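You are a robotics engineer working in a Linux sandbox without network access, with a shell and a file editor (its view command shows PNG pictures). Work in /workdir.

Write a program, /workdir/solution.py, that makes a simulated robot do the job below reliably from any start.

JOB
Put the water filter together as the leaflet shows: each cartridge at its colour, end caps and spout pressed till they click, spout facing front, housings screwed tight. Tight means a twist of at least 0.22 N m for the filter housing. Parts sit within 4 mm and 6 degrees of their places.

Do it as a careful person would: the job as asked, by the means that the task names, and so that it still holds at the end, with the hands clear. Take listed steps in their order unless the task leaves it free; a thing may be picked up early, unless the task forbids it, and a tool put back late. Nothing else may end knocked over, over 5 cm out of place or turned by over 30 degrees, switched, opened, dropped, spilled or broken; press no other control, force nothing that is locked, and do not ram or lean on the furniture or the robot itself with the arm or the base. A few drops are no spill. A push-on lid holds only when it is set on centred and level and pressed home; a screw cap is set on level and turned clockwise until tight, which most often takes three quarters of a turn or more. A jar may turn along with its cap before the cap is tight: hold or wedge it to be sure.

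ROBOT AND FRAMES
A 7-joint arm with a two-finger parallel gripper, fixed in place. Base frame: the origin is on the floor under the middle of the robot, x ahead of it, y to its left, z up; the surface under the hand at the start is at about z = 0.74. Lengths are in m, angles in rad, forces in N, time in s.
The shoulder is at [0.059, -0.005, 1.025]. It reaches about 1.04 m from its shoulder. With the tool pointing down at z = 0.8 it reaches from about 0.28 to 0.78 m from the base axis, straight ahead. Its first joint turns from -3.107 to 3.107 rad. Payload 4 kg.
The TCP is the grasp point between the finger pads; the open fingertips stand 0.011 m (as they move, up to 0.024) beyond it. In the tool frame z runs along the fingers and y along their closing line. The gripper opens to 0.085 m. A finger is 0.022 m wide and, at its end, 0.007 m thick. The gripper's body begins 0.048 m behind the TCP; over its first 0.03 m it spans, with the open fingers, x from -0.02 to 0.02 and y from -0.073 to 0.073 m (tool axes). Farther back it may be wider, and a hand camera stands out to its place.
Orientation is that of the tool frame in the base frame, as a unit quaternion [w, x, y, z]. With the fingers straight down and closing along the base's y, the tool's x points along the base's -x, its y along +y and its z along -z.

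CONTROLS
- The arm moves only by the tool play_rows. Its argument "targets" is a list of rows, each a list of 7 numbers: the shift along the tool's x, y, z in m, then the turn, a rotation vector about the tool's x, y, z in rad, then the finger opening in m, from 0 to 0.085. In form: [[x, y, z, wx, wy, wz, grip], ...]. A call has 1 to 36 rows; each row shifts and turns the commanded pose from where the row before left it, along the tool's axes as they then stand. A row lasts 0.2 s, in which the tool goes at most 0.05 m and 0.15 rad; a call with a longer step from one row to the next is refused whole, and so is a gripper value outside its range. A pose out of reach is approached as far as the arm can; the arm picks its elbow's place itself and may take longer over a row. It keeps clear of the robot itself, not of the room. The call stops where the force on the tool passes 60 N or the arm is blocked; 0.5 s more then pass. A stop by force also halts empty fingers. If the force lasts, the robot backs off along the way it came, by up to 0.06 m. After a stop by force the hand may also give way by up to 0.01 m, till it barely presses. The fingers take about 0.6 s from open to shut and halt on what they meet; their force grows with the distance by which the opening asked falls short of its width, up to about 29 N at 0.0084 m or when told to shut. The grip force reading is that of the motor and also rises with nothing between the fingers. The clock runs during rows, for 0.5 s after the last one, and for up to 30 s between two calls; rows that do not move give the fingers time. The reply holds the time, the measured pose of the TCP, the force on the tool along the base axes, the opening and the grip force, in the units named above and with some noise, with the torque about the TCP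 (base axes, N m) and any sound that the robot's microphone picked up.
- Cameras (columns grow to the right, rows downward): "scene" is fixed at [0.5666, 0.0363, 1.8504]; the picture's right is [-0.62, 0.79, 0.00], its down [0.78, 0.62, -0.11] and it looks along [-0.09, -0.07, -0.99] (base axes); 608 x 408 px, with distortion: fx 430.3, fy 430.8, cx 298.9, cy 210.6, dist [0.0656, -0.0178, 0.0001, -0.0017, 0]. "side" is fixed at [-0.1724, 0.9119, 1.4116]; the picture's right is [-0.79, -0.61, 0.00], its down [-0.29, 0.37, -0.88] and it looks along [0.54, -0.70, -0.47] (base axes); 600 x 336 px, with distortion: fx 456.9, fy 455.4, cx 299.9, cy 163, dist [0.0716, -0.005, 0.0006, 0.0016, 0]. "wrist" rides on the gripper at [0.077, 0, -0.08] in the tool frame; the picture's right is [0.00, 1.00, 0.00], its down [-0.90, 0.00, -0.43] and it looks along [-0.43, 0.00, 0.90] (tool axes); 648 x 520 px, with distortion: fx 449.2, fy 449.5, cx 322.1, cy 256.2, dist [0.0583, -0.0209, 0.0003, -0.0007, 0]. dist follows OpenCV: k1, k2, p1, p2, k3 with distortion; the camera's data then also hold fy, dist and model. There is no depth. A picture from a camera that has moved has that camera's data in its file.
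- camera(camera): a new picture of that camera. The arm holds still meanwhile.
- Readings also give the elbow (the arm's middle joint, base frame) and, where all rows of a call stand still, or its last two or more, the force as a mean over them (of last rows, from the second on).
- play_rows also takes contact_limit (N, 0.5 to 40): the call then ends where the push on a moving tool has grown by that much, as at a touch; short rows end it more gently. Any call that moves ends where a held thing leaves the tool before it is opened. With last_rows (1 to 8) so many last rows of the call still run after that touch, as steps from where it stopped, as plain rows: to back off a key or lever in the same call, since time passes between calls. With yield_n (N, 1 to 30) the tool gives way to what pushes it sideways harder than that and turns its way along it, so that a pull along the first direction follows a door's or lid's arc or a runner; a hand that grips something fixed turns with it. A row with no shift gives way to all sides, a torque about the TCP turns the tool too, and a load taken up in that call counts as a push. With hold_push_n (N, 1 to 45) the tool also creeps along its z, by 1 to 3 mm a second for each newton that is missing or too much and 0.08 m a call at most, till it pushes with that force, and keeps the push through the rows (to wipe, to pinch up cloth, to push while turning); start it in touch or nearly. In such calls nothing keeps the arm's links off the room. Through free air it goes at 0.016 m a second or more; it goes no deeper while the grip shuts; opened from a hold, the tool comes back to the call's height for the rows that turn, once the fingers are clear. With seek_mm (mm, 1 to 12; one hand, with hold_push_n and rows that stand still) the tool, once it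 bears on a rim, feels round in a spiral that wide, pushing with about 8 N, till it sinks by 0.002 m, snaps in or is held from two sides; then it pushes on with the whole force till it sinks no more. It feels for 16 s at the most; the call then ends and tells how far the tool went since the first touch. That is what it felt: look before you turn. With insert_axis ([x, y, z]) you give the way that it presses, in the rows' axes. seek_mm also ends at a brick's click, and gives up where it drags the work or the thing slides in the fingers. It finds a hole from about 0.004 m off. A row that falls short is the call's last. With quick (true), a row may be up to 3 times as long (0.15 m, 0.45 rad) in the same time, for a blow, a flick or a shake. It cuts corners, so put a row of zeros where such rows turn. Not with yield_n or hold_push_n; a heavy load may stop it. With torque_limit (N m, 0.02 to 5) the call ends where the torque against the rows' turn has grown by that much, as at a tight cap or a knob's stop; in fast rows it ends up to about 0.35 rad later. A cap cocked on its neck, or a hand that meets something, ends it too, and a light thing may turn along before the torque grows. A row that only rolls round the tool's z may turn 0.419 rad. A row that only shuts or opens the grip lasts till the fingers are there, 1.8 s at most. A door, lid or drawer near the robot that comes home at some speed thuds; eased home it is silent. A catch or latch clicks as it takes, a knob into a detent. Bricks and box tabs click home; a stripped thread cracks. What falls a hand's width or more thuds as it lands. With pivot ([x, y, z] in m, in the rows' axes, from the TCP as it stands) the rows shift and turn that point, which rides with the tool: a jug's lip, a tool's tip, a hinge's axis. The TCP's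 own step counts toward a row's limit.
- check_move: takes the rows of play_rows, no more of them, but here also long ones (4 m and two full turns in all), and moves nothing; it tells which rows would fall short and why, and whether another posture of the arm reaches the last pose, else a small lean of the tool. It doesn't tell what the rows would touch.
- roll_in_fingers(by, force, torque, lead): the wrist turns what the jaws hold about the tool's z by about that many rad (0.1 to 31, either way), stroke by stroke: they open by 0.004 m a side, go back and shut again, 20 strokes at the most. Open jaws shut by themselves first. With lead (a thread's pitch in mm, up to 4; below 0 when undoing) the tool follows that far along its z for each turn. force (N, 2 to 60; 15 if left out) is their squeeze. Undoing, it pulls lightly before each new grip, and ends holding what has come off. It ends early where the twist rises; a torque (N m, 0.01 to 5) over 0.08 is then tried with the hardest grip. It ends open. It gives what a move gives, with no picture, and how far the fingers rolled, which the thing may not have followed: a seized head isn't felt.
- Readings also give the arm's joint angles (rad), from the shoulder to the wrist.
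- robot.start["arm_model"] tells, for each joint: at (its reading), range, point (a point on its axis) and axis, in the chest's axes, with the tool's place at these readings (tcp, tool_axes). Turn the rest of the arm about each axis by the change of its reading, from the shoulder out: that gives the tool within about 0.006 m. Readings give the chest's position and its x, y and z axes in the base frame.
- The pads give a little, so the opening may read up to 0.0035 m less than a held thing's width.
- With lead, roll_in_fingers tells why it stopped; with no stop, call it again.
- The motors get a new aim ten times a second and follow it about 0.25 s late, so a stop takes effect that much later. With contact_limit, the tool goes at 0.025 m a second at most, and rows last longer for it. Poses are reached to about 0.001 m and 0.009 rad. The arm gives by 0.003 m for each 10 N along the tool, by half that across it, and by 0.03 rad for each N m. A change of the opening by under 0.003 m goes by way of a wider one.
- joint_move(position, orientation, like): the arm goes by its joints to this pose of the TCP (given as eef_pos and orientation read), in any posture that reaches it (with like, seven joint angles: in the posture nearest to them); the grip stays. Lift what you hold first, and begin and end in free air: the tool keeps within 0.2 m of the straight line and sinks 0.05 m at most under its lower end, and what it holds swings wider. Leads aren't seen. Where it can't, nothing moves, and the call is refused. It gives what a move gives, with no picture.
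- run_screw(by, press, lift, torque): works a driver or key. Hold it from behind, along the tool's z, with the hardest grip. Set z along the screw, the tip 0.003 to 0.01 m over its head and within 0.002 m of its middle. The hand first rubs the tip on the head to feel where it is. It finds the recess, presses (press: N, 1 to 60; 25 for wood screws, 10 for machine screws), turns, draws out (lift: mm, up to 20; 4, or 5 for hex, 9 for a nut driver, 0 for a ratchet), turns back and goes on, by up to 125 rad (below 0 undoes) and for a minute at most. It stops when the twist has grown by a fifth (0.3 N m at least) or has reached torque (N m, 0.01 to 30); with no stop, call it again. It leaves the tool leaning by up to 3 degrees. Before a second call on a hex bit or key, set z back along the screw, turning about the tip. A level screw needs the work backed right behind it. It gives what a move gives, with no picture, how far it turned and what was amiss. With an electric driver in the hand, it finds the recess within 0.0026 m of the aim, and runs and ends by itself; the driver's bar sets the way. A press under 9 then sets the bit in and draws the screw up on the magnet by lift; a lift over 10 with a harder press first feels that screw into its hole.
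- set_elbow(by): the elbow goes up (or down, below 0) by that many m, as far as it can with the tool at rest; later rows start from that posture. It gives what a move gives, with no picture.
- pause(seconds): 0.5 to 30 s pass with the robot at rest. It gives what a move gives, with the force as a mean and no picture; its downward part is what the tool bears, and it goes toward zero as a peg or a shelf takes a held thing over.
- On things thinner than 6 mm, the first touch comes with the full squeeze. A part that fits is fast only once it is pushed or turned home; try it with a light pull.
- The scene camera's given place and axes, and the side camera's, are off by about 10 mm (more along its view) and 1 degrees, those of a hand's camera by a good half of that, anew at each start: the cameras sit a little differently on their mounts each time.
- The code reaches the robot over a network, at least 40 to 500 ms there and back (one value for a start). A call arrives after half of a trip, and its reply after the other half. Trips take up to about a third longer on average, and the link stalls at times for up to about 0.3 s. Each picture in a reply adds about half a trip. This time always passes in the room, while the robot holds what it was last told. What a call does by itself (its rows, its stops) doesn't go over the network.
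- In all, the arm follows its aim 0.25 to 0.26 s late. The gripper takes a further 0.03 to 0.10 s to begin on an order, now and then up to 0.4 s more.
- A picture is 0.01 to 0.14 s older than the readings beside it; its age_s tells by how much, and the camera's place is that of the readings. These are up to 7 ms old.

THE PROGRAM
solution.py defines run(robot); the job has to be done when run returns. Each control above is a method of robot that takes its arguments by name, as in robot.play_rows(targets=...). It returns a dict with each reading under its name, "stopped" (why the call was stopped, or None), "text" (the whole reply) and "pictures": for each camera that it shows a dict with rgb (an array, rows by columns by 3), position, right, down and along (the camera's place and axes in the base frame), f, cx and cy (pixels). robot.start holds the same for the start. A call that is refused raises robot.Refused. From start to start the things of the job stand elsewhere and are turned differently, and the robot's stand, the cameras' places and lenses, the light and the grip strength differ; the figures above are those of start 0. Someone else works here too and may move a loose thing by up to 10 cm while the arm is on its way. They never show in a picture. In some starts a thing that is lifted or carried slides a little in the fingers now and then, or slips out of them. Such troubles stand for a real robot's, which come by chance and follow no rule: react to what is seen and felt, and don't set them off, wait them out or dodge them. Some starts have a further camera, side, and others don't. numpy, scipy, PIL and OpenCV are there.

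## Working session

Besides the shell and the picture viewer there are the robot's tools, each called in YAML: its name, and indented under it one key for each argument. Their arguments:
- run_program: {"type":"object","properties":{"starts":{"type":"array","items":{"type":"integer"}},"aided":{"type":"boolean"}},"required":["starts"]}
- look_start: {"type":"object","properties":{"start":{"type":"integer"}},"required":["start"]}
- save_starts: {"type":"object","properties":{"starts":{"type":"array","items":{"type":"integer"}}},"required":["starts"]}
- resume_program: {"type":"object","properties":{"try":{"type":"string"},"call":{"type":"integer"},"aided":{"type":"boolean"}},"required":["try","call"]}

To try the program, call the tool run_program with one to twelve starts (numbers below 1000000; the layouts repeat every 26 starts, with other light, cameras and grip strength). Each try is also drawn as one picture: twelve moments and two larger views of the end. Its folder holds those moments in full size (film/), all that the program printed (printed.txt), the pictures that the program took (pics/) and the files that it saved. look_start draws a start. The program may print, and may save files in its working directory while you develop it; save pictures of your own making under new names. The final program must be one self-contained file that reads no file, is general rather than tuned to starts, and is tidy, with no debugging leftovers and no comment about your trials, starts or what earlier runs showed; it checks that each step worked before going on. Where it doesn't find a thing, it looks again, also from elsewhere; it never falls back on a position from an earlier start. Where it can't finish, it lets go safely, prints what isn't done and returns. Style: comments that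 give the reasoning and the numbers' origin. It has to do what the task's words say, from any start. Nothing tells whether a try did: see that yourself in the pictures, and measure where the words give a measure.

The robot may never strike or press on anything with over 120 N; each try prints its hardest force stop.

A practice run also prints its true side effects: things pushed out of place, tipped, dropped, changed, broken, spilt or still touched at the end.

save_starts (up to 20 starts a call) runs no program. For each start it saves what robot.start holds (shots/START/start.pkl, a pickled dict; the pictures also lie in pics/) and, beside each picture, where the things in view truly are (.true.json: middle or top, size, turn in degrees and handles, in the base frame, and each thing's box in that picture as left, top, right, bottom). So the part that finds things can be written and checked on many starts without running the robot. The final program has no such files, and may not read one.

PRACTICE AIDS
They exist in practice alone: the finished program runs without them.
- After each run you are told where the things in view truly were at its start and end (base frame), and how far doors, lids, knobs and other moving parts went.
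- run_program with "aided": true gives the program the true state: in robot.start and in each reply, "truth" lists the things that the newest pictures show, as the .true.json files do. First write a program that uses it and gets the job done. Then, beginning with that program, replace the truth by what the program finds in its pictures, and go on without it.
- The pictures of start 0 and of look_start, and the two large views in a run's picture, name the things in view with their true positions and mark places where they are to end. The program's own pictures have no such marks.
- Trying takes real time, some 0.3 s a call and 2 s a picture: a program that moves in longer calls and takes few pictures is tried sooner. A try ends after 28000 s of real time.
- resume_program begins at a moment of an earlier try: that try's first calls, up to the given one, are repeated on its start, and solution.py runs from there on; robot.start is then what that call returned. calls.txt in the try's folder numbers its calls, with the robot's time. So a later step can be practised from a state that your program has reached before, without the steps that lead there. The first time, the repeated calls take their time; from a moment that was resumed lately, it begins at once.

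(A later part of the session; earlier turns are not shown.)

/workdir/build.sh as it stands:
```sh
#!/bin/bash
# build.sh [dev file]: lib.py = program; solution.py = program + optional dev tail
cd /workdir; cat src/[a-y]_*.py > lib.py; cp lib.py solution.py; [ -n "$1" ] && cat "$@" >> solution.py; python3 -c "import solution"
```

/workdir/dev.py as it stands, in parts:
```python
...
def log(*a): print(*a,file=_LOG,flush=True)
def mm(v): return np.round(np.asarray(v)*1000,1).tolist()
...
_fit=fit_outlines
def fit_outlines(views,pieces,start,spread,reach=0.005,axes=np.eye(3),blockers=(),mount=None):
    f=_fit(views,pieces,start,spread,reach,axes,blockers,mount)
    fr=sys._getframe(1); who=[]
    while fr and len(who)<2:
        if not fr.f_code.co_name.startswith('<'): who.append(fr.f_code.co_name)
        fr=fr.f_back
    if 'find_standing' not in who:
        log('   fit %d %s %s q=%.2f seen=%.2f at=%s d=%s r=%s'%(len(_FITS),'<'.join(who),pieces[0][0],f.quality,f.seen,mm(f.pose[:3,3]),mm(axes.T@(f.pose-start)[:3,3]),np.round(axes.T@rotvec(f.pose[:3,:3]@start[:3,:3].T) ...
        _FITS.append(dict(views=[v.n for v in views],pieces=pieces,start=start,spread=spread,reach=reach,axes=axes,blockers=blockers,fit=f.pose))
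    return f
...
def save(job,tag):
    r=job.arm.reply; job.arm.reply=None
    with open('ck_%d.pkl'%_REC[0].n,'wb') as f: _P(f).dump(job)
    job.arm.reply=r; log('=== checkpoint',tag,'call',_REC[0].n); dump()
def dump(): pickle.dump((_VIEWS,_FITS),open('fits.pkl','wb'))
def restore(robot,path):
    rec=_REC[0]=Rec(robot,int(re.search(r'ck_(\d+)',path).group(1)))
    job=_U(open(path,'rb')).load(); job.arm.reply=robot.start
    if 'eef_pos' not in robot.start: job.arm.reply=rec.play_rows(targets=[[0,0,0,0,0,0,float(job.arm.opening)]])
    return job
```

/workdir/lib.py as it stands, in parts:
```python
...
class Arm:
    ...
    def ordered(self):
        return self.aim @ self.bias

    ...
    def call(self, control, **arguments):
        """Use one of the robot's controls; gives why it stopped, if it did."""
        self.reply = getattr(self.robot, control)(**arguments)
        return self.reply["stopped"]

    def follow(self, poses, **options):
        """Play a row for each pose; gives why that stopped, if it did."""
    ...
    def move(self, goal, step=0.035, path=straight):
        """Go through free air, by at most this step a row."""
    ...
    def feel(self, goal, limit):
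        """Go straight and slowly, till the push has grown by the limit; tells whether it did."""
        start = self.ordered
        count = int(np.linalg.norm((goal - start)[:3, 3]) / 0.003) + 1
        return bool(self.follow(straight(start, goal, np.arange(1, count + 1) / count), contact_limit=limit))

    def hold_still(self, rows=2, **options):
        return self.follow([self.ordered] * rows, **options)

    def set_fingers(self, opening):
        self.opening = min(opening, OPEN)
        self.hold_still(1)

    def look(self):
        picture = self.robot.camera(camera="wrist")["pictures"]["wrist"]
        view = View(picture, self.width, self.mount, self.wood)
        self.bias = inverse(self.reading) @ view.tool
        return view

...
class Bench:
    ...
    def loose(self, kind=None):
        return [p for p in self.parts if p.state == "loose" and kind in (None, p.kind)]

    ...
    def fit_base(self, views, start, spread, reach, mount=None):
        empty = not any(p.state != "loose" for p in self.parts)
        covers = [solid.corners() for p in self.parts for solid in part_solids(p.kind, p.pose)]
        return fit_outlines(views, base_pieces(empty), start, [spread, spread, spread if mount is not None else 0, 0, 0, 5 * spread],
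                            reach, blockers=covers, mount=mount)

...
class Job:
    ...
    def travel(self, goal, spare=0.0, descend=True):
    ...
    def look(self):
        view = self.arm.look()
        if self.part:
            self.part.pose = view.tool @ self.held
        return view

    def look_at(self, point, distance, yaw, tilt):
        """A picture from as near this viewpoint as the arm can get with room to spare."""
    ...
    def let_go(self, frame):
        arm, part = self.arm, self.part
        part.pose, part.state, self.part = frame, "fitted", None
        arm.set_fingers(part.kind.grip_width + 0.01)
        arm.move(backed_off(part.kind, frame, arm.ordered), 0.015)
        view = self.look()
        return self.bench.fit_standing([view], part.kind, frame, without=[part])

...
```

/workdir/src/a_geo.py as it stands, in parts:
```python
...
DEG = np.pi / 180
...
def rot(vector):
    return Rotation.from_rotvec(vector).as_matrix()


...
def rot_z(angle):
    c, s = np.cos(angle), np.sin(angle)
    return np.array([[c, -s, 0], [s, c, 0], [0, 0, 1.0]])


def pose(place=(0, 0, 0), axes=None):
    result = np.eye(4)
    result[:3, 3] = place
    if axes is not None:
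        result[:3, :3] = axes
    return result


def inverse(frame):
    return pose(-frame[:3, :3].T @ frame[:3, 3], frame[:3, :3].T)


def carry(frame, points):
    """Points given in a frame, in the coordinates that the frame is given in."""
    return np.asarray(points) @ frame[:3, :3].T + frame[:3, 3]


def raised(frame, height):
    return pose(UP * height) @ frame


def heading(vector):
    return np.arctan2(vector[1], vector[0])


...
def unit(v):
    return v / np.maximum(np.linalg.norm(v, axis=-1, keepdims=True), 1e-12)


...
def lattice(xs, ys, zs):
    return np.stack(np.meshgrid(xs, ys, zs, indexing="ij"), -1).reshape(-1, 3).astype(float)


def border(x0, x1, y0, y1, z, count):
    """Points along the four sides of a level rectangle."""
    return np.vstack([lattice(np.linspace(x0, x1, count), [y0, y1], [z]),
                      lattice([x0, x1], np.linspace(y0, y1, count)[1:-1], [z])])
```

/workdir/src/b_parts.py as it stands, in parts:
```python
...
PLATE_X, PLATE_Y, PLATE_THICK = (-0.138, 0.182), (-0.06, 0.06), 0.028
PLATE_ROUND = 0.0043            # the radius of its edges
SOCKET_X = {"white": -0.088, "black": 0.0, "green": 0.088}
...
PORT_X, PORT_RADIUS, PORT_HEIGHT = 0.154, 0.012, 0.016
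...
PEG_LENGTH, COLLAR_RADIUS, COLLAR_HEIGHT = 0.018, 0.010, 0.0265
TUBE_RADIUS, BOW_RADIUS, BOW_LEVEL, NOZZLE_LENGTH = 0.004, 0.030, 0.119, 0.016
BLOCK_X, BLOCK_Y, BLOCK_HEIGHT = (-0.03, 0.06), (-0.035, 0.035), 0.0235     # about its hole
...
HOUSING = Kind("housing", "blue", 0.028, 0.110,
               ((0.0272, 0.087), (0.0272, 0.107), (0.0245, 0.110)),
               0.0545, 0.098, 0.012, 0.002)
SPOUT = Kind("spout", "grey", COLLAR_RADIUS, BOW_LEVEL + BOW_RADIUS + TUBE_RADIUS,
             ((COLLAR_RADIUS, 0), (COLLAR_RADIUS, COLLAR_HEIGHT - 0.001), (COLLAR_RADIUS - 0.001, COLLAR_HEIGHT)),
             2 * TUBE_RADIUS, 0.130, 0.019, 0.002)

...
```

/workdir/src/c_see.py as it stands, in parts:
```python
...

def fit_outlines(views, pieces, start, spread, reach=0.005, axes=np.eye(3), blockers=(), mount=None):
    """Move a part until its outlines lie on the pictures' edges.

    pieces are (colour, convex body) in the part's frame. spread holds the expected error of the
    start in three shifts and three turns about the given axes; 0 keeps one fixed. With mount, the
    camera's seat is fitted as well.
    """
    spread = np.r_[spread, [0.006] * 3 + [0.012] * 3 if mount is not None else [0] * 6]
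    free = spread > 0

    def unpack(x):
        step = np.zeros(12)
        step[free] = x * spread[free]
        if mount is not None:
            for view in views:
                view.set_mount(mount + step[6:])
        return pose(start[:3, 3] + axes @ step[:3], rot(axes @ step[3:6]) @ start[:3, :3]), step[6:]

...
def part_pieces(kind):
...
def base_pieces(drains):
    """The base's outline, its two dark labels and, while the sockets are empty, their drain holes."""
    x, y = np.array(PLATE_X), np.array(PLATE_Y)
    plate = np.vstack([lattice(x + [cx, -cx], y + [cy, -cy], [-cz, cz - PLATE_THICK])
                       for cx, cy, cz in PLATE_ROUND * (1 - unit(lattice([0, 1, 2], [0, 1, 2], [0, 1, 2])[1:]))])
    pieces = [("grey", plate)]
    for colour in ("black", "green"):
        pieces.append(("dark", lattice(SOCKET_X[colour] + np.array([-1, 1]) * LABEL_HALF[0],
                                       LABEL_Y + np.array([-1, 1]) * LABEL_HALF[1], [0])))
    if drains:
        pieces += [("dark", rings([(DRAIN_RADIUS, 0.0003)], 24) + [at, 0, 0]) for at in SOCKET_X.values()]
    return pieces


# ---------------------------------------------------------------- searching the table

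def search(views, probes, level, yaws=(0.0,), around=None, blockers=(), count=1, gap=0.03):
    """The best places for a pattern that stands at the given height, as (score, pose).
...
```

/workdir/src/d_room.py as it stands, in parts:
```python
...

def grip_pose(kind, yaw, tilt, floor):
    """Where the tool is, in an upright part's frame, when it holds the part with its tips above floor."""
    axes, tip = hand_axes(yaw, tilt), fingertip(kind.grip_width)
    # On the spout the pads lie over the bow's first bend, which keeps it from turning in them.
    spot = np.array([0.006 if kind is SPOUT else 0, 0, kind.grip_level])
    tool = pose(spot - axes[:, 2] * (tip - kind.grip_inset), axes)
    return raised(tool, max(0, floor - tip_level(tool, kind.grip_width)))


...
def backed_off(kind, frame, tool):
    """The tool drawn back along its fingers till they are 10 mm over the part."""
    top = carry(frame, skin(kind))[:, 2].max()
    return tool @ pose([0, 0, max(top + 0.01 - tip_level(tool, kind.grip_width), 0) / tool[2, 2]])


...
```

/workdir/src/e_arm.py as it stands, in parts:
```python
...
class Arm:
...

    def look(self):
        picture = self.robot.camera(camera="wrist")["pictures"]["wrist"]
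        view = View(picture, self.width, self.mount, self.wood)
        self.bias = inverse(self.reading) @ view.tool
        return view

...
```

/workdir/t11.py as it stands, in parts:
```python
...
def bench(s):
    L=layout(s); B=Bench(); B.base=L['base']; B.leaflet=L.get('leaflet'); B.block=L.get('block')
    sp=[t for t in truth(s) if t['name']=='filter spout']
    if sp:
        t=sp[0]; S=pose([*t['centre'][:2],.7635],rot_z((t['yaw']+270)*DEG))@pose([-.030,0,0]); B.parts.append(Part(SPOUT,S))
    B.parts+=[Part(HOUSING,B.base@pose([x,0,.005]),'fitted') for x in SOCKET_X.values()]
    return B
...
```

```bash
cd /workdir; python3 - <<'E'
import re
def sub(f,a,b,n=1):
    s=open(f).read(); assert a in s,(f,a); open(f,'w').write(s.replace(a,b) if n==0 else s.replace(a,b,n))
sub('src/b_parts.py','0.004, 0.030, 0.119, 0.016','0.004, 0.030, 0.119, 0.025')
sub('src/b_parts.py','2 * TUBE_RADIUS, 0.130, 0.019, 0.002)','2 * TUBE_RADIUS, BOW_LEVEL + BOW_RADIUS, 0.016, 0.002)')
sub('src/d_room.py','''    # On the spout the pads lie over the bow's first bend, which keeps it from turning in them.
    spot = np.array([0.006 if kind is SPOUT else 0, 0, kind.grip_level])
    tool = pose(spot - axes''','''    tool = pose(grip_spot(kind) - axes''')
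sub('src/d_room.py','''def grip_pose(''','''def grip_spot(kind):
    """The spout is taken by the top of its bow: the fingers then don't hide its collar from the camera."""
    return np.array([BOW_RADIUS if kind is SPOUT else 0, 0, kind.grip_level])


def grip_pose(''')
sub('src/c_see.py','blockers=(), mount=None):\n    """Move','blockers=(), mount=None, pivot=(0, 0, 0)):\n    """Move')
sub('src/c_see.py','''        return pose(start[:3, 3] + axes @ step[:3], rot(axes @ step[3:6]) @ start[:3, :3]), step[6:]''',
'''        return pose(carry(start, pivot) + axes @ step[:3], rot(axes @ step[3:6]) @ start[:3, :3]) @ inverse(pose(pivot)), step[6:]''')
sub('src/c_see.py','''    x, y = np.array(PLATE_X), np.array(PLATE_Y)
    plate = np.vstack([lattice(x + [cx, -cx], y + [cy, -cy], [-cz, cz - PLATE_THICK])
                       for cx, cy, cz in PLATE_ROUND * (1 - unit(lattice([0, 1, 2], [0, 1, 2], [0, 1, 2])[1:]))])
    pieces = [("grey", plate)]''','''    pieces = [("grey", rounded_box(PLATE_X, PLATE_Y, (-PLATE_THICK, 0), PLATE_ROUND))]''')
sub('src/a_geo.py','''def border(''','''def rounded_box(xs, ys, zs, radius):
    inward = np.array([1, -1])
    return np.vstack([lattice(xs + x * inward, ys + y * inward, zs + z * inward)
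                      for x, y, z in radius * (1 - unit(lattice([0, 1, 2], [0, 1, 2], [0, 1, 2])[1:]))])


def border(''')
sub('src/c_see.py','''

# ---------------------------------------------------------------- searching''','''

BLOCK_PIECES = [("any", rounded_box(BLOCK_X, BLOCK_Y, (0, BLOCK_HEIGHT), 0.002))]


# ---------------------------------------------------------------- searching''')
sub('dev.py','''blockers=(),mount=None):
    f=_fit(views,pieces,start,spread,reach,axes,blockers,mount)''','''blockers=(),mount=None,pivot=(0,0,0)):
    f=_fit(views,pieces,start,spread,reach,axes,blockers,mount,pivot)''')
sub('dev.py','blockers=blockers,fit','blockers=blockers,pivot=pivot,fit')
E
cat > exp.py <<'E'
def run(robot):
    job=restore(robot,'/workdir/runs/010_start1/ck_330.pkl'); arm,bench=job.arm,job.bench
    try:
        seat=bench.base@pose([SOCKET_X['white'],0,.005]); held=job.held@pose([0,0,-.0034])
        def dz(): log('   seat',mm((arm.tool@held-seat)[:3,3]),'yaw %.2f'%heading((arm.tool@held)[:,0]))
        arm.call('roll_in_fingers',by=30,force=20,torque=.3,lead=3); dz(); arm.aim=arm.reading; log(arm.reply['text'])
        v=job.look(); bench.fit_base([v],bench.base,.003,.004)
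        arm.set_fingers(0)
        for i in range(12):
            arm.follow([arm.ordered@pose(axes=rot_z(.01))]); dz()
            if abs(arm.reply['moment'][2])>.3: break
        arm.hold_still(4); dz()
        job.let_go(seat); v=job.look(); bench.base=bench.fit_base([v],bench.base,.003,.004).pose
        v=job.look_at(carry(seat,[0,0,.05]),.25,0,40*DEG)
        fit_outlines([v],part_pieces(HOUSING),bench.base@pose([SOCKET_X['white'],0,.005]),[.0005,.0005,.003,0,0,0],.004)
        save(job,'housing tight')
        sp,=bench.loose(SPOUT)
        def see(v):
            f=fit_outlines([v],BLOCK_PIECES,bench.block,[.004,.004,0,0,0,.06],.006); bench.block=f.pose
            sp.pose=raised(f.pose,BLOCK_HEIGHT)@pose(axes=rot([0,1.5*DEG,0]))
            fit_outlines([v],part_pieces(SPOUT),sp.pose,[0,0,0,.005,.01,.05],.003,axes=f.pose[:3,:3])
        see(job.look_at(carry(sp.pose,[0.02,0,.05]),.3,0,30*DEG))
        grip=grip_pose(SPOUT,np.pi,20*DEG,0); arm.opening=.03
        job.travel(backed_off(SPOUT,sp.pose,sp.pose@grip)); see(job.look())
        arm.move(backed_off(SPOUT,sp.pose,sp.pose@grip)); arm.feel(sp.pose@grip,4); arm.set_fingers(0)
        job.part,job.held,sp.state=sp,inverse(arm.tool)@sp.pose,'held'
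        def hold():
            v=job.look()
            return fit_outlines([v],part_pieces(SPOUT),v.tool@job.held,[.0005,.0002,.001,.01,.02,0],.004,axes=v.tool[:3,:3],pivot=grip_spot(SPOUT)),v
        hold(); arm.move(raised(arm.ordered,.03),.01); hold()
        seat=bench.base@pose([PORT_X,0,PORT_HEIGHT],rot_z(-np.pi/2+40*DEG)); held=job.held
        job.travel(raised(seat,.028)@inverse(job.held)); f,v=hold(); bench.fit_base([v],bench.base,.002,.003)
        save(job,'spout over port')
        arm.move(raised(seat,.021)@inverse(job.held),.005); dz(); hold()
        arm.feel(raised(seat,.008)@inverse(job.held),3); dz(); hold(); save(job,'spout half in')
        arm.feel(raised(seat,-.004)@inverse(job.held),3); dz(); hold()
        arm.hold_still(3)
        for i in range(4):
            arm.follow([seat@pose(axes=rot_z(-.02))@inverse(seat)@arm.ordered]); dz()
            if abs(arm.reply['moment'][2])>.2: break
        hold()
    except Exception:
        import traceback; traceback.print_exc()
    dump()
E
./build.sh dev.py exp.py
```

```text
(no output)
```

resume_program:
  try: "010_start1"
  call: 330
  aided: true

```text
start 1: the program ran to its end; ended at 572 s after 51 calls; force stops 0; side effects: none; picture: runs/011_start1/film.png
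truly, at the start (base frame, m): water filter base middle [0.576, 0.058, 0.763], turned -95.0 degrees; housing gasket middle [0.44, 0.494, 0.758], turned -72.0 degrees; sediment cartridge middle [0.678, 0.361, 0.786], turned -88.0 degrees; housing gasket middle [0.466, 0.413, 0.758], turned -72.0 degrees; carbon cartridge middle [0.658, 0.513, 0.786], turned -98.0 degrees; housing gasket middle [0.493, 0.332, 0.758], turned -72.0 degrees; mineral cartridge middle [0.717, 0.287, 0.786], turned -117.0 degrees; cartridge end cap middle [0.712, 0.416, 0.747], turned -95.0 degrees; filter housing middle [0.447, -0.178, 0.795], turned -80.0 degrees; cartridge end cap middle [0.589, 0.406, 0.747], turned -104.0 degrees; filter housing middle [0.589, -0.3, 0.795], turned -71.0 degrees; cartridge end cap middle [0.601, 0.307, 0.747], turned -99.0 degrees; filter housing middle [0.561, -0.17, 0.795], turned -120.0 degrees; filter spout middle [0.707, -0.327, 0.831], turned -126.0 degrees; water filter leaflet middle [0.81, -0.012, 0.873], turned -77.0 degrees; spout block middle [0.719, -0.336, 0.752], turned -126.0 degrees
truly, at the end (base frame, m): water filter base middle [0.576, 0.058, 0.763], turned -95.0 degrees; housing gasket middle [0.57, -0.018, 0.77], turned -166.0 degrees; sediment cartridge middle [0.585, 0.158, 0.814], turned -63.0 degrees; housing gasket middle [0.577, 0.07, 0.77], turned -91.0 degrees; carbon cartridge middle [0.577, 0.07, 0.814], turned -94.0 degrees; housing gasket middle [0.585, 0.158, 0.77], turned -121.0 degrees; mineral cartridge middle [0.569, -0.018, 0.814], turned -107.0 degrees; cartridge end cap middle [0.569, -0.018, 0.86], turned -143.0 degrees; filter housing middle [0.585, 0.157, 0.829], turned 119.0 degrees; cartridge end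 cap middle [0.577, 0.07, 0.86], turned -148.0 degrees; filter housing middle [0.589, -0.3, 0.795], turned -71.0 degrees; cartridge end cap middle [0.585, 0.158, 0.86], turned -119.0 degrees; filter housing middle [0.561, -0.17, 0.795], turned -120.0 degrees; filter spout middle [0.707, -0.327, 0.831], turned -126.0 degrees; water filter leaflet middle [0.81, -0.012, 0.873], turned -77.0 degrees; gasket rest middle [0.466, 0.413, 0.748], turned -71.0 degrees
Traceback (most recent call last):
  File "solution.py", line 1205, in run
    job.travel(raised(seat,.028)@inverse(job.held)); f,v=hold(); bench.fit_base([v],bench.base,.002,.003)
    ~~~~~~~~~~^^^^^^^^^^^^^^^^^^^^^^^^^^^^^^^^^^^^^
  File "solution.py", line 937, in travel
    arm.move(corner, path=path)
    ~~~~~~~~^^^^^^^^^^^^^^^^^^^
  File "solution.py", line 769, in move
    stopped = self.follow([within_reach(p) for p in path(start, goal, eased(start, goal, step))])
  File "solution.py", line 1138, in _f
    r=_follow(self,poses,**o); d=inverse(self.aim)@self.reading
  File "solution.py", line 757, in follow
    stopped = self.call("play_rows", targets=rows, **options)
  File "solution.py", line 748, in call
    self.reply = getattr(self.robot, control)(**arguments)
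                 ~~~~~~~~~~~~~~~~~~~~~~~~~~~~^^^^^^^^^^^^^
  File "solution.py", line 1121, in f
    o=getattr(s.r,name)(**k); s.n+=1
Refused: row 4 steps farther than a row can; nothing moved
```

```bash
cd /workdir; cat runs/011_start1/log.txt | grep -v "^   bias\| camera \|^   off" | cut -c1-330; ls runs/011_start1
```

```text
#331 518.2 roll_in_fingers  [('by', 30), ('force', 20), ('torque', 0.3), ('lead', 3)] p=[585.4, 157.4, 882.5] F=[0.1, 0.0, 0.7] M=[-0.01, 0.0, 0.0] w=69.5/0 j=[0.7, 0.8, 0.8, 1.4, -0.6, 1.2, -3.0] mean force: [0.08, 0.0, 0.03] | fingers rolled: 15.882 | strokes: 6
   seat [0.2, -1.1, 0.1] yaw -2.62
time_s: 518.2
eef_pos: [0.5854, 0.1574, 0.8825]
orientation: [0.001, -0.003, 1.0, 0.0]
force: [0.1, 0.0, 0.7]
mean force: [0.08, 0.0, 0.03]
moment: [-0.01, 0.0, 0.0]
width: 0.0695
gripper_force: 0.1
joint angles: [0.71, 0.805, 0.791, 1.395, -0.586, 1.183, -2.99]
elbow: [0.2967, 0.1911, 1.3126]
chest position: [-0.0002, 0.0, 1.0247]
chest axes: [[1.0, 0.0, 0.0], [0.0, 1.0, 0.0], [0.0, 0.0, 1.0]]
fingers rolled: 15.882
strokes: 6
   fit 0 fit_base<run grey q=0.97 seen=0.47 at=[577.7, 69.8, 768.0] d=[0.5, -0.3, 0.0] r=[0.0, 0.0, -0.06] 
#333 520.2  hold_still<set_fingers 1 p=[585.4, 157.5, 882.7] F=[1.0, 0.6, -0.2] M=[-0.12, -0.03, 0.04] w=55.1/36 j=[0.7, 0.8, 0.8, 1.4, -0.6, 1.2, -3.0] mean force: [0.18, -0.06, 0.3]
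#334 521.2   1 p=[585.4, 157.5, 882.6] F=[1.5, -0.5, 0.6] M=[0.12, -0.17, 0.03] w=55.1/36 j=[0.7, 0.8, 0.8, 1.4, -0.6, 1.2, -3.0] 
   seat [1.3, 0.0, -0.4] yaw -2.63
#335 522.1   1 p=[585.4, 157.5, 882.6] F=[0.7, -0.8, 0.0] M=[0.11, -0.14, 0.03] w=55.1/36 j=[0.7, 0.8, 0.8, 1.4, -0.6, 1.2, -3.0] 
   seat [1.3, -0.0, -0.4] yaw -2.64
#336 522.9   1 p=[585.4, 157.5, 882.6] F=[0.8, 0.0, -0.1] M=[-0.04, -0.08, 0.05] w=55.1/36 j=[0.7, 0.8, 0.8, 1.4, -0.6, 1.2, -3.0] 
   seat [1.3, -0.0, -0.4] yaw -2.64
#337 523.8   1 p=[585.4, 157.5, 882.6] F=[0.4, 0.1, 0.6] M=[0.17, -0.25, 0.04] w=55.1/37 j=[0.7, 0.8, 0.9, 1.4, -0.6, 1.2, -3.0] 
   seat [1.3, -0.0, -0.4] yaw -2.66
#338 524.7   1 p=[585.4, 157.5, 882.6] F=[-0.8, 0.0, 0.2] M=[0.21, -0.04, -0.02] w=55.1/36 j=[0.7, 0.8, 0.9, 1.4, -0.6, 1.2, -3.0] 
   seat [1.3, -0.0, -0.4] yaw -2.67
#339 525.6   1 p=[585.4, 157.5, 882.6] F=[-0.6, -0.4, 0.5] M=[0.12, 0.02, -0.08] w=55.1/36 j=[0.7, 0.8, 0.9, 1.4, -0.6, 1.2, -3.0] 
   seat [1.3, -0.0, -0.4] yaw -2.68
#340 526.5   1 p=[585.4, 157.4, 882.6] F=[0.0, 0.6, 0.5] M=[-0.25, 0.24, -0.02] w=55.1/36 j=[0.7, 0.8, 0.9, 1.4, -0.6, 1.2, -3.0] 
   seat [1.3, -0.1, -0.4] yaw -2.69
#341 527.4   1 p=[585.4, 157.5, 882.6] F=[0.0, 1.1, 1.2] M=[-0.45, 0.26, -0.05] w=55.1/36 j=[0.8, 0.8, 0.9, 1.4, -0.7, 1.2, -3.0] 
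   seat [1.3, -0.0, -0.4] yaw -2.70
#342 528.4   1 p=[585.4, 157.5, 882.6] F=[-0.1, -0.4, -0.9] M=[0.26, -0.32, 0.05] w=55.1/36 j=[0.8, 0.8, 0.9, 1.4, -0.7, 1.2, -3.0] 
   seat [1.3, -0.1, -0.4] yaw -2.71
#343 529.3   1 p=[585.4, 157.5, 882.6] F=[-0.1, 1.0, 1.2] M=[-0.27, 0.26, -0.05] w=55.1/36 j=[0.8, 0.8, 0.9, 1.4, -0.7, 1.2, -3.0] 
   seat [1.3, -0.1, -0.4] yaw -2.72
#344 530.2   1 p=[585.4, 157.4, 882.6] F=[0.6, 0.7, 0.6] M=[-0.18, 0.25, 0.0] w=55.1/36 j=[0.8, 0.9, 0.9, 1.4, -0.7, 1.2, -3.0] 
   seat [1.3, -0.2, -0.4] yaw -2.73
#345 531.0   1 p=[585.4, 157.5, 882.6] F=[0.2, 0.6, 0.5] M=[0.28, -0.2, -0.02] w=55.1/36 j=[0.8, 0.9, 0.9, 1.4, -0.7, 1.2, -3.0] 
   seat [1.5, -0.1, -0.4] yaw -2.74
#346 532.5  hold_still 4 p=[585.4, 157.5, 882.6] F=[0.3, 0.1, -0.7] M=[0.25, -0.26, 0.04] w=55.1/36 j=[0.8, 0.9, 0.9, 1.4, -0.7, 1.2, -3.0] mean force: [0.09, 0.18, 0.69]
   seat [1.5, -0.1, -0.4] yaw -2.74
#347 533.6  hold_still<set_fingers<let_go 1 p=[585.4, 157.5, 882.7] F=[-0.1, -0.1, 0.6] M=[0.02, -0.02, -0.01] w=64.2/0 j=[0.8, 0.9, 0.9, 1.4, -0.7, 1.2, -3.0] mean force: [0.26, -0.13, 0.03]
#348 535.1  move<let_go 4 p=[585.2, 157.4, 914.1] F=[0.2, -0.2, -0.7] M=[0.02, -0.01, -0.01] w=64.2/0 j=[0.8, 0.8, 1.0, 1.4, -0.7, 1.3, -3.1] 
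   fit 1 fit_standing<let_go blue q=0.60 seen=1.00 at=[586.1, 158.0, 773.0] d=[1.1, 0.2, 0.0] r=[0.0, 0.0, 0.0] 
   fit 2 fit_base<run grey q=0.96 seen=0.59 at=[577.5, 69.9, 768.0] d=[0.2, -0.2, 0.0] r=[0.0, 0.0, -0.05] 
#351 536.8  move<travel<look_at 1 p=[585.9, 157.4, 928.9] F=[0.4, -0.6, 0.0] M=[-0.05, 0.0, 0.0] w=64.2/0 j=[0.8, 0.8, 1.0, 1.3, -0.7, 1.3, -3.1] 
#352 539.7  move<travel<look_at 36 p=[577.3, 154.6, 932.3] F=[0.1, -0.2, 0.0] M=[0.01, 0.02, 0.0] w=64.2/0 j=[0.8, 1.3, 1.9, 1.3, -1.4, 2.0, -3.1] out of reach, approached as far as the arm can: row 11 (row 11: joint 6, 7 at its end (1 is at the shoulder); short by 0.001 m and 0.07 rad)
#353 541.6  move<travel<look_at 6 p=[573.7, 150.2, 933.6] F=[-0.1, 0.3, -0.2] M=[-0.02, 0.0, -0.02] w=64.2/0 j=[0.8, 1.3, 1.9, 1.4, -1.4, 2.0, -3.1] 
#354 543.9  move<travel<look_at 36 p=[566.6, 143.6, 932.3] F=[-0.7, 0.1, 0.3] M=[0.0, 0.02, 0.0] w=64.2/0 j=[0.8, 1.3, 2.0, 1.4, -1.4, 2.0, -3.1] out of reach, approached as far as the arm can: row 8 (row 8: joint 6, 7 at its end (1 is at the shoulder); short by 0.001 m and 0.052 rad)
#355 544.8  hold_still<look_at 1 p=[566.7, 143.7, 932.5] F=[-0.1, 0.5, 0.7] M=[0.01, 0.01, 0.01] w=64.2/0 j=[0.8, 1.3, 2.0, 1.4, -1.4, 2.0, -3.1] mean force: [-0.18, 0.06, 0.1]
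   fit 3 run<_run_code blue q=0.83 seen=1.00 at=[585.5, 158.0, 774.0] d=[0.2, 0.5, 1.0] r=[0.0, 0.0, 0.0] 
=== checkpoint housing tight call 356
#357 546.5  move<travel<look_at 36 p=[566.6, 140.7, 932.6] F=[-0.1, -0.6, 0.3] M=[0.02, 0.05, 0.02] w=64.2/0 j=[0.8, 1.3, 1.9, 1.4, -1.4, 2.0, -3.1] out of reach, approached as far as the arm can: row 3 (row 3: joint 6, 7 at its end (1 is at the shoulder); short by 0.003 m and 0.035 rad)
#358 547.4  move<travel<look_at 10 p=[566.6, 140.7, 932.5] F=[-1.1, -0.7, -0.1] M=[0.02, 0.02, 0.01] w=64.2/0 j=[0.8, 1.3, 1.9, 1.4, -1.4, 2.0, -3.1] out of reach, approached as far as the arm can: row 1 (row 1: joint 6, 7 at its end (1 is at the shoulder); short by 0.011 m and 0.052 rad)
#359 548.9  move<travel<look_at 36 p=[565.7, 133.8, 932.7] F=[1.1, -0.1, 0.2] M=[0.01, 0.02, -0.04] w=64.2/0 j=[0.8, 1.3, 1.9, 1.5, -1.4, 2.0, -3.1] out of reach, approached as far as the arm can: row 4 (row 4: joint 6, 7 at its end (1 is at the shoulder); short by 0.004 m and 0.035 rad)
#360 549.8  move<travel<look_at 10 p=[565.7, 133.9, 932.5] F=[-0.4, -0.6, 1.0] M=[-0.02, -0.01, 0.0] w=64.2/0 j=[0.8, 1.3, 1.9, 1.5, -1.4, 2.0, -3.1] out of reach, approached as far as the arm can: row 1 (row 1: joint 6, 7 at its end (1 is at the shoulder); short by 0.01 m and 0.07 rad)
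#361 550.7  hold_still<look_at 1 p=[565.7, 133.9, 932.6] F=[0.3, -0.2, -0.2] M=[0.02, 0.01, 0.03] w=64.2/0 j=[0.8, 1.3, 1.9, 1.5, -1.4, 2.0, -3.1] mean force: [0.04, -0.23, -0.26]
   fit 4 see<run any q=0.00 seen=0.00 at=[732.0, -342.0, 740.0] d=[0.0, 0.0, 0.0] r=[0.0, 0.0, 0.0] 
   fit 5 see<run any q=0.00 seen=0.00 at=[732.0, -342.0, 763.5] d=[0.0, 0.0, 0.0] r=[0.0, 0.0, 0.0] 
#363 552.2  move<travel 2 p=[563.5, 132.1, 954.8] F=[0.4, -0.2, -0.2] M=[0.0, 0.01, 0.0] w=30.3/0 j=[0.8, 1.3, 2.0, 1.4, -1.4, 2.1, -3.1] out of reach, approached as far as the arm can: row 2 (row 2: joint 6, 7 at its end (1 is at the shoulder); short by 0.008 m and 0.0 rad)
#364 553.5  move<travel 36 p=[564.0, 129.6, 954.7] F=[-0.5, -0.8, -0.4] M=[-0.02, 0.02, -0.01] w=30.3/0 j=[0.8, 1.3, 2.0, 1.4, -1.4, 2.1, -3.1] out of reach, approached as far as the arm can: row 3 (row 3: joint 6, 7 at its end (1 is at the shoulder); short by 0.003 m and 0.035 rad)
#365 554.4  move<travel 11 p=[564.1, 129.8, 953.6] F=[-0.3, 0.1, 0.5] M=[-0.01, 0.01, 0.02] w=30.3/0 j=[0.8, 1.3, 2.0, 1.5, -1.4, 2.0, -3.1] out of reach, approached as far as the arm can: row 1 (row 1: joint 6, 7 at its end (1 is at the shoulder); short by 0.011 m and 0.07 rad)
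#366 555.7  move<travel 36 p=[563.7, 127.0, 953.5] F=[-0.1, -0.4, 0.4] M=[-0.01, -0.03, -0.01] w=30.3/0 j=[0.8, 1.3, 2.0, 1.5, -1.4, 2.0, -3.1] out of reach, approached as far as the arm can: row 3 (row 3: joint 6, 7 at its end (1 is at the shoulder); short by 0.003 m and 0.017 rad)
#367 556.5  move<travel 11 p=[562.2, 128.1, 953.6] F=[-0.6, 1.0, -0.1] M=[-0.03, -0.01, -0.01] w=30.3/0 j=[0.8, 1.3, 2.0, 1.5, -1.4, 2.0, -3.1] out of reach, approached as far as the arm can: row 1 (row 1: joint 6, 7 at its end (1 is at the shoulder); short by 0.01 m and 0.07 rad)
   fit 6 see<run any q=0.00 seen=0.00 at=[732.0, -342.0, 740.0] d=[0.0, 0.0, 0.0] r=[0.0, 0.0, 0.0] 
   fit 7 see<run any q=0.00 seen=0.00 at=[732.0, -342.0, 763.5] d=[0.0, 0.0, 0.0] r=[0.0, 0.0, 0.0] 
#369 558.1  move 36 p=[562.2, 125.4, 953.9] F=[-0.5, -0.9, 0.7] M=[-0.02, 0.0, -0.01] w=30.3/0 j=[0.8, 1.3, 2.0, 1.5, -1.4, 2.0, -3.1] out of reach, approached as far as the arm can: row 3 (row 3: joint 6, 7 at its end (1 is at the shoulder); short by 0.003 m and 0.017 rad)
#370 559.0  move 10 p=[561.1, 125.6, 953.5] F=[-0.8, 0.3, 0.1] M=[0.03, 0.01, -0.02] w=30.3/0 j=[0.8, 1.3, 2.0, 1.5, -1.4, 2.0, -3.1] out of reach, approached as far as the arm can: row 1 (row 1: joint 6, 7 at its end (1 is at the shoulder); short by 0.009 m and 0.07 rad)
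#371 560.1  feel [('targets', 36), ('contact_limit', 4)] p=[560.3, 122.4, 953.7] F=[-1.0, -0.4, 0.0] M=[0.02, 0.01, 0.05] w=30.3/0 j=[0.8, 1.3, 2.0, 1.5, -1.4, 2.0, -3.1] out of reach, approached as far as the arm can: row 2 (row 2: joint 6, 7 at its end (1 is at the shoulder); short by 0.003 m and 0.017 rad)
#372 561.2  feel [('targets', 36), ('contact_limit', 4)] p=[561.1, 119.2, 952.9] F=[0.6, 0.9, 0.2] M=[-0.03, -0.03, -0.02] w=30.3/0 j=[0.8, 1.3, 2.0, 1.5, -1.4, 2.0, -3.1] out of reach, approached as far as the arm can: row 2 (row 2: joint 6, 7 at its end (1 is at the shoulder); short by 0.004 m and 0.017 rad)
#373 562.1  feel [('targets', 36), ('contact_limit', 4)] p=[561.1, 119.1, 952.9] F=[0.2, 0.0, -0.2] M=[-0.01, 0.02, 0.02] w=30.3/0 j=[0.8, 1.3, 2.0, 1.5, -1.4, 2.0, -3.1] out of reach, approached as far as the arm can: row 1 (row 1: joint 6, 7 at its end (1 is at the shoulder); short by 0.003 m and 0.017 rad)
#374 563.0  feel [('targets', 36), ('contact_limit', 4)] p=[561.1, 119.1, 952.9] F=[-0.7, 0.6, 0.0] M=[0.0, -0.01, 0.01] w=30.3/0 j=[0.8, 1.3, 2.0, 1.5, -1.4, 2.0, -3.1] out of reach, approached as far as the arm can: row 1 (row 1: joint 6, 7 at its end (1 is at the shoulder); short by 0.003 m and 0.017 rad)
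#375 566.4  feel [('targets', 13), ('contact_limit', 4)] p=[545.8, 132.0, 951.1] F=[0.1, -0.2, 0.3] M=[0.0, -0.01, 0.01] w=30.3/0 j=[0.9, 1.3, 2.0, 1.6, -1.4, 2.0, -3.1] 
#376 567.6  hold_still<set_fingers 1 p=[545.7, 132.5, 951.0] F=[-0.5, 0.2, 0.2] M=[0.02, -0.02, -0.03] w=0.2/27 j=[0.9, 1.3, 2.0, 1.6, -1.4, 2.0, -3.1] mean force: [-0.12, 0.01, 0.07]
   fit 8 hold<run any q=0.00 seen=0.00 at=[732.7, -341.3, 762.8] d=[0.0, 0.0, 0.0] r=[-0.0, 0.0, 0.0] 
#378 569.8  move 5 p=[534.7, 133.7, 979.7] F=[0.4, 0.3, 0.6] M=[-0.01, 0.01, 0.01] w=0.2/27 j=[0.9, 1.2, 2.0, 1.6, -1.3, 2.1, -3.1] 
   fit 9 hold<run any q=0.00 seen=0.00 at=[721.6, -340.3, 791.2] d=[0.0, 0.0, 0.0] r=[-0.0, 0.0, -0.0] 
#380 571.3  move<travel 6 p=[534.5, 133.2, 979.0] F=[0.3, -0.4, -0.8] M=[0.03, 0.03, -0.02] w=0.2/27 j=[0.9, 1.2, 2.0, 1.6, -1.3, 2.1, -3.1] out of reach, approached as far as the arm can: row 1 (row 1: joint 6, 7 at its end (1 is at the shoulder); short by 0.01 m and 0.0 rad)
calls.txt
ck_356.pkl
film
film.png
fits.pkl
log.txt
pics
printed.txt
solution.py
```

View /workdir/runs/011_start1/film.png

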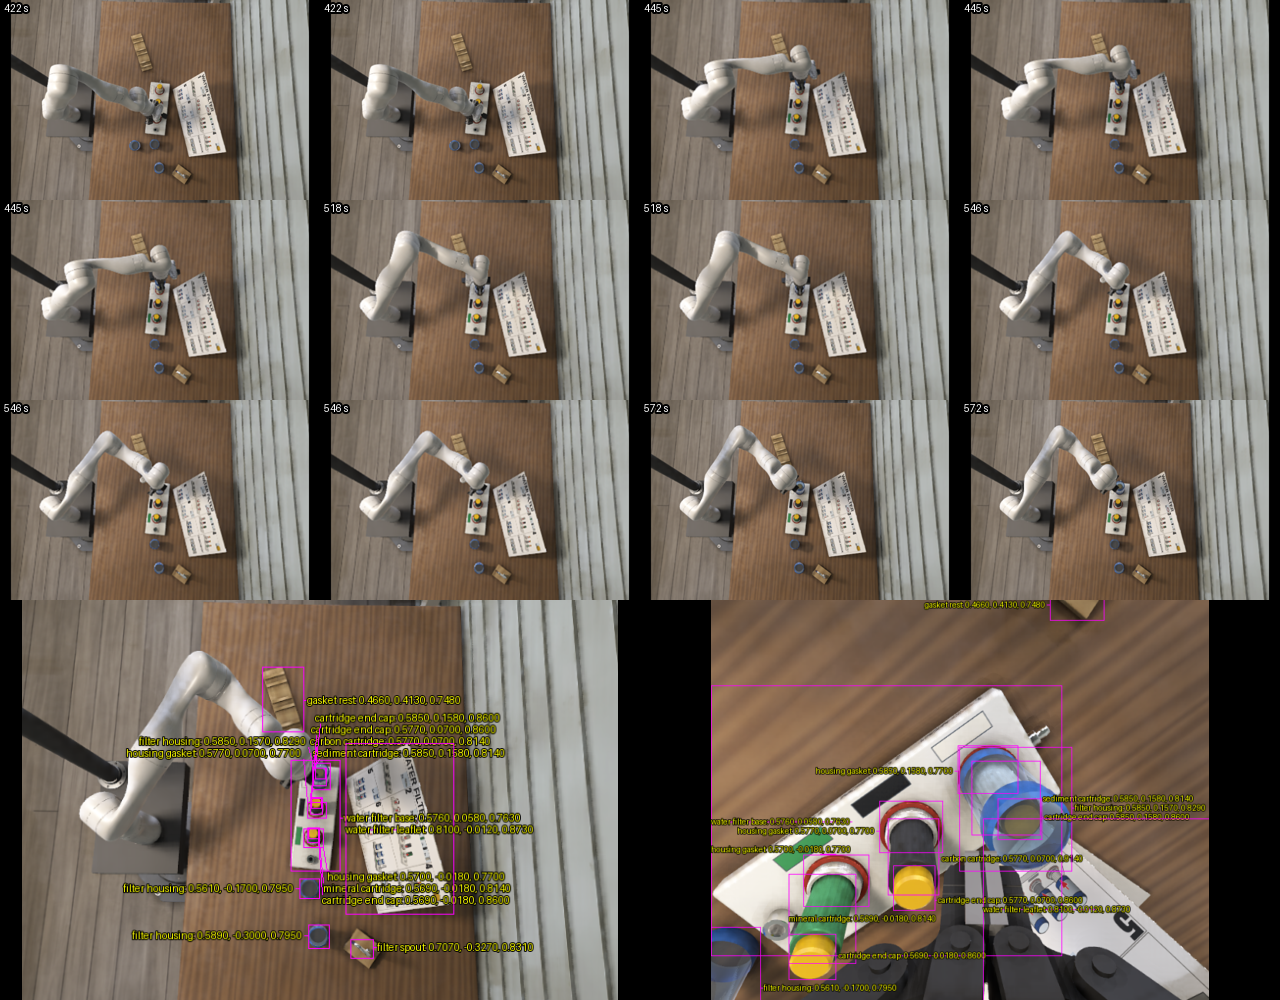

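```bash
cd /workdir; grep "^#329\|^#331\|^#356\|^#358" runs/010_start1/log.txt | cut -c1-250
python3 - <<'E'
def sub(f,a,b,n=1):
    s=open(f).read(); assert a in s,(f,a); open(f,'w').write(s.replace(a,b) if n==0 else s.replace(a,b,n))
sub('src/e_arm.py','''    def look(self):''','''    def wind_wrist(self, angle):
        """Roll about the fingers' own axis till the last joint reads this angle; rows may roll 0.419 rad."""
        start, roll = self.ordered, self.reply["joint angles"][6] - angle
        count = int(abs(roll) / 0.35) + 1
        self.follow([start @ pose(axes=rot_z(roll * (i + 1) / count)) for i in range(count)])

    def look(self):''')
s=open('exp.py').read()
a=s.index("        arm.call('roll_in_fingers',by=30"); b=s.index("        v=job.look(); bench.fit_base([v],bench.base,.003,.004)")
s=s[:a]+'''        for k in range(9):
            arm.set_fingers(.066); arm.wind_wrist(1.9)
            st=arm.call('roll_in_fingers',by=3.8,force=20,torque=.3,lead=3); dz(); arm.aim=arm.reading; arm.opening=arm.width
            log(st,[k for k in arm.reply])
            if st or arm.reply['fingers rolled']<3.6: break
        log(arm.reply['text'])
        arm.wind_wrist(0); arm.call('set_elbow',by=.2); save(job,'rolled')
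'''+s[b:]
s=s.replace("            if abs(arm.reply['moment'][2])>.3: break","            if abs(arm.reply['moment'][2])>.28: break").replace("range(12)","range(8)")
open('exp.py','w').write(s)
E
./build.sh dev.py exp.py
```

```text
#329 454.1  feel [('targets', 8), ('contact_limit', 4)] p=[584.5, 157.2, 891.2] F=[0.5, -0.3, -0.2] M=[-0.01, 0.0, 0.0] w=54.5/34 j=[0.2, 0.7, -0.1, 1.4, 0.1, 1.1, -0.2] stopped in row 4: the force on the tool changed by as much as was asked; the com
#331 504.0 roll_in_fingers  [('by', 12), ('force', 20), ('torque', 0.3), ('lead', 3)] p=[584.7, 156.6, 885.5] F=[-0.2, -0.2, 0.1] M=[0.01, -0.03, -0.01] w=69.2/0 j=[0.6, 0.8, 0.6, 1.4, -0.5, 1.1, -2.3] mean force: [0.29, 0.11, -0.18] | fingers rolled
#356 545.7  feel [('targets', 8), ('contact_limit', 4)] p=[577.5, 69.9, 889.6] F=[0.3, 0.2, 0.4] M=[0.02, 0.0, 0.03] w=55.6/37 j=[0.0, 0.6, -0.1, 1.5, 0.1, 1.0, 0.5] stopped in row 5: the force on the tool changed by as much as was asked; the command
#358 547.6   4 p=[576.0, 69.9, 890.1] F=[-6.2, 0.2, 0.0] M=[-0.1, 0.01, -0.53] w=54.8/36 j=[-0.4, 0.9, -1.1, 1.4, 0.8, 1.3, 1.1] 
```

resume_program:
  try: "010_start1"
  call: 330
  aided: true

```text
start 1: the program ran to its end; ended at 589 s after 56 calls; force stops 0; side effects: filter spout is still touched; picture: runs/012_start1/film.png
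truly, at the start (base frame, m): water filter base middle [0.576, 0.058, 0.763], turned -95.0 degrees; housing gasket middle [0.44, 0.494, 0.758], turned -72.0 degrees; sediment cartridge middle [0.678, 0.361, 0.786], turned -88.0 degrees; housing gasket middle [0.466, 0.413, 0.758], turned -72.0 degrees; carbon cartridge middle [0.658, 0.513, 0.786], turned -98.0 degrees; housing gasket middle [0.493, 0.332, 0.758], turned -72.0 degrees; mineral cartridge middle [0.717, 0.287, 0.786], turned -117.0 degrees; cartridge end cap middle [0.712, 0.416, 0.747], turned -95.0 degrees; filter housing middle [0.447, -0.178, 0.795], turned -80.0 degrees; cartridge end cap middle [0.589, 0.406, 0.747], turned -104.0 degrees; filter housing middle [0.589, -0.3, 0.795], turned -71.0 degrees; cartridge end cap middle [0.601, 0.307, 0.747], turned -99.0 degrees; filter housing middle [0.561, -0.17, 0.795], turned -120.0 degrees; filter spout middle [0.707, -0.327, 0.831], turned -126.0 degrees; water filter leaflet middle [0.81, -0.012, 0.873], turned -77.0 degrees; spout block middle [0.719, -0.336, 0.752], turned -126.0 degrees
truly, at the end (base frame, m): water filter base middle [0.576, 0.058, 0.763], turned -95.0 degrees; housing gasket middle [0.57, -0.018, 0.77], turned -166.0 degrees; sediment cartridge middle [0.584, 0.158, 0.814], turned -63.0 degrees; housing gasket middle [0.577, 0.07, 0.77], turned -91.0 degrees; carbon cartridge middle [0.577, 0.07, 0.814], turned -94.0 degrees; housing gasket middle [0.585, 0.158, 0.77], turned -121.0 degrees; mineral cartridge middle [0.569, -0.018, 0.814], turned -107.0 degrees; cartridge end cap middle [0.569, -0.018, 0.86], turned -143.0 degrees; filter housing middle [0.585, 0.157, 0.828], turned -48.0 degrees; cartridge end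 cap middle [0.577, 0.07, 0.86], turned -148.0 degrees; filter housing middle [0.589, -0.3, 0.795], turned -71.0 degrees; cartridge end cap middle [0.584, 0.158, 0.86], turned -118.0 degrees; filter housing middle [0.561, -0.17, 0.795], turned -120.0 degrees; filter spout middle [0.541, -0.1, 0.854], turned -55.0 degrees; water filter leaflet middle [0.81, -0.012, 0.873], turned -77.0 degrees; spout block middle [0.718, -0.335, 0.752], turned -126.0 degrees
```

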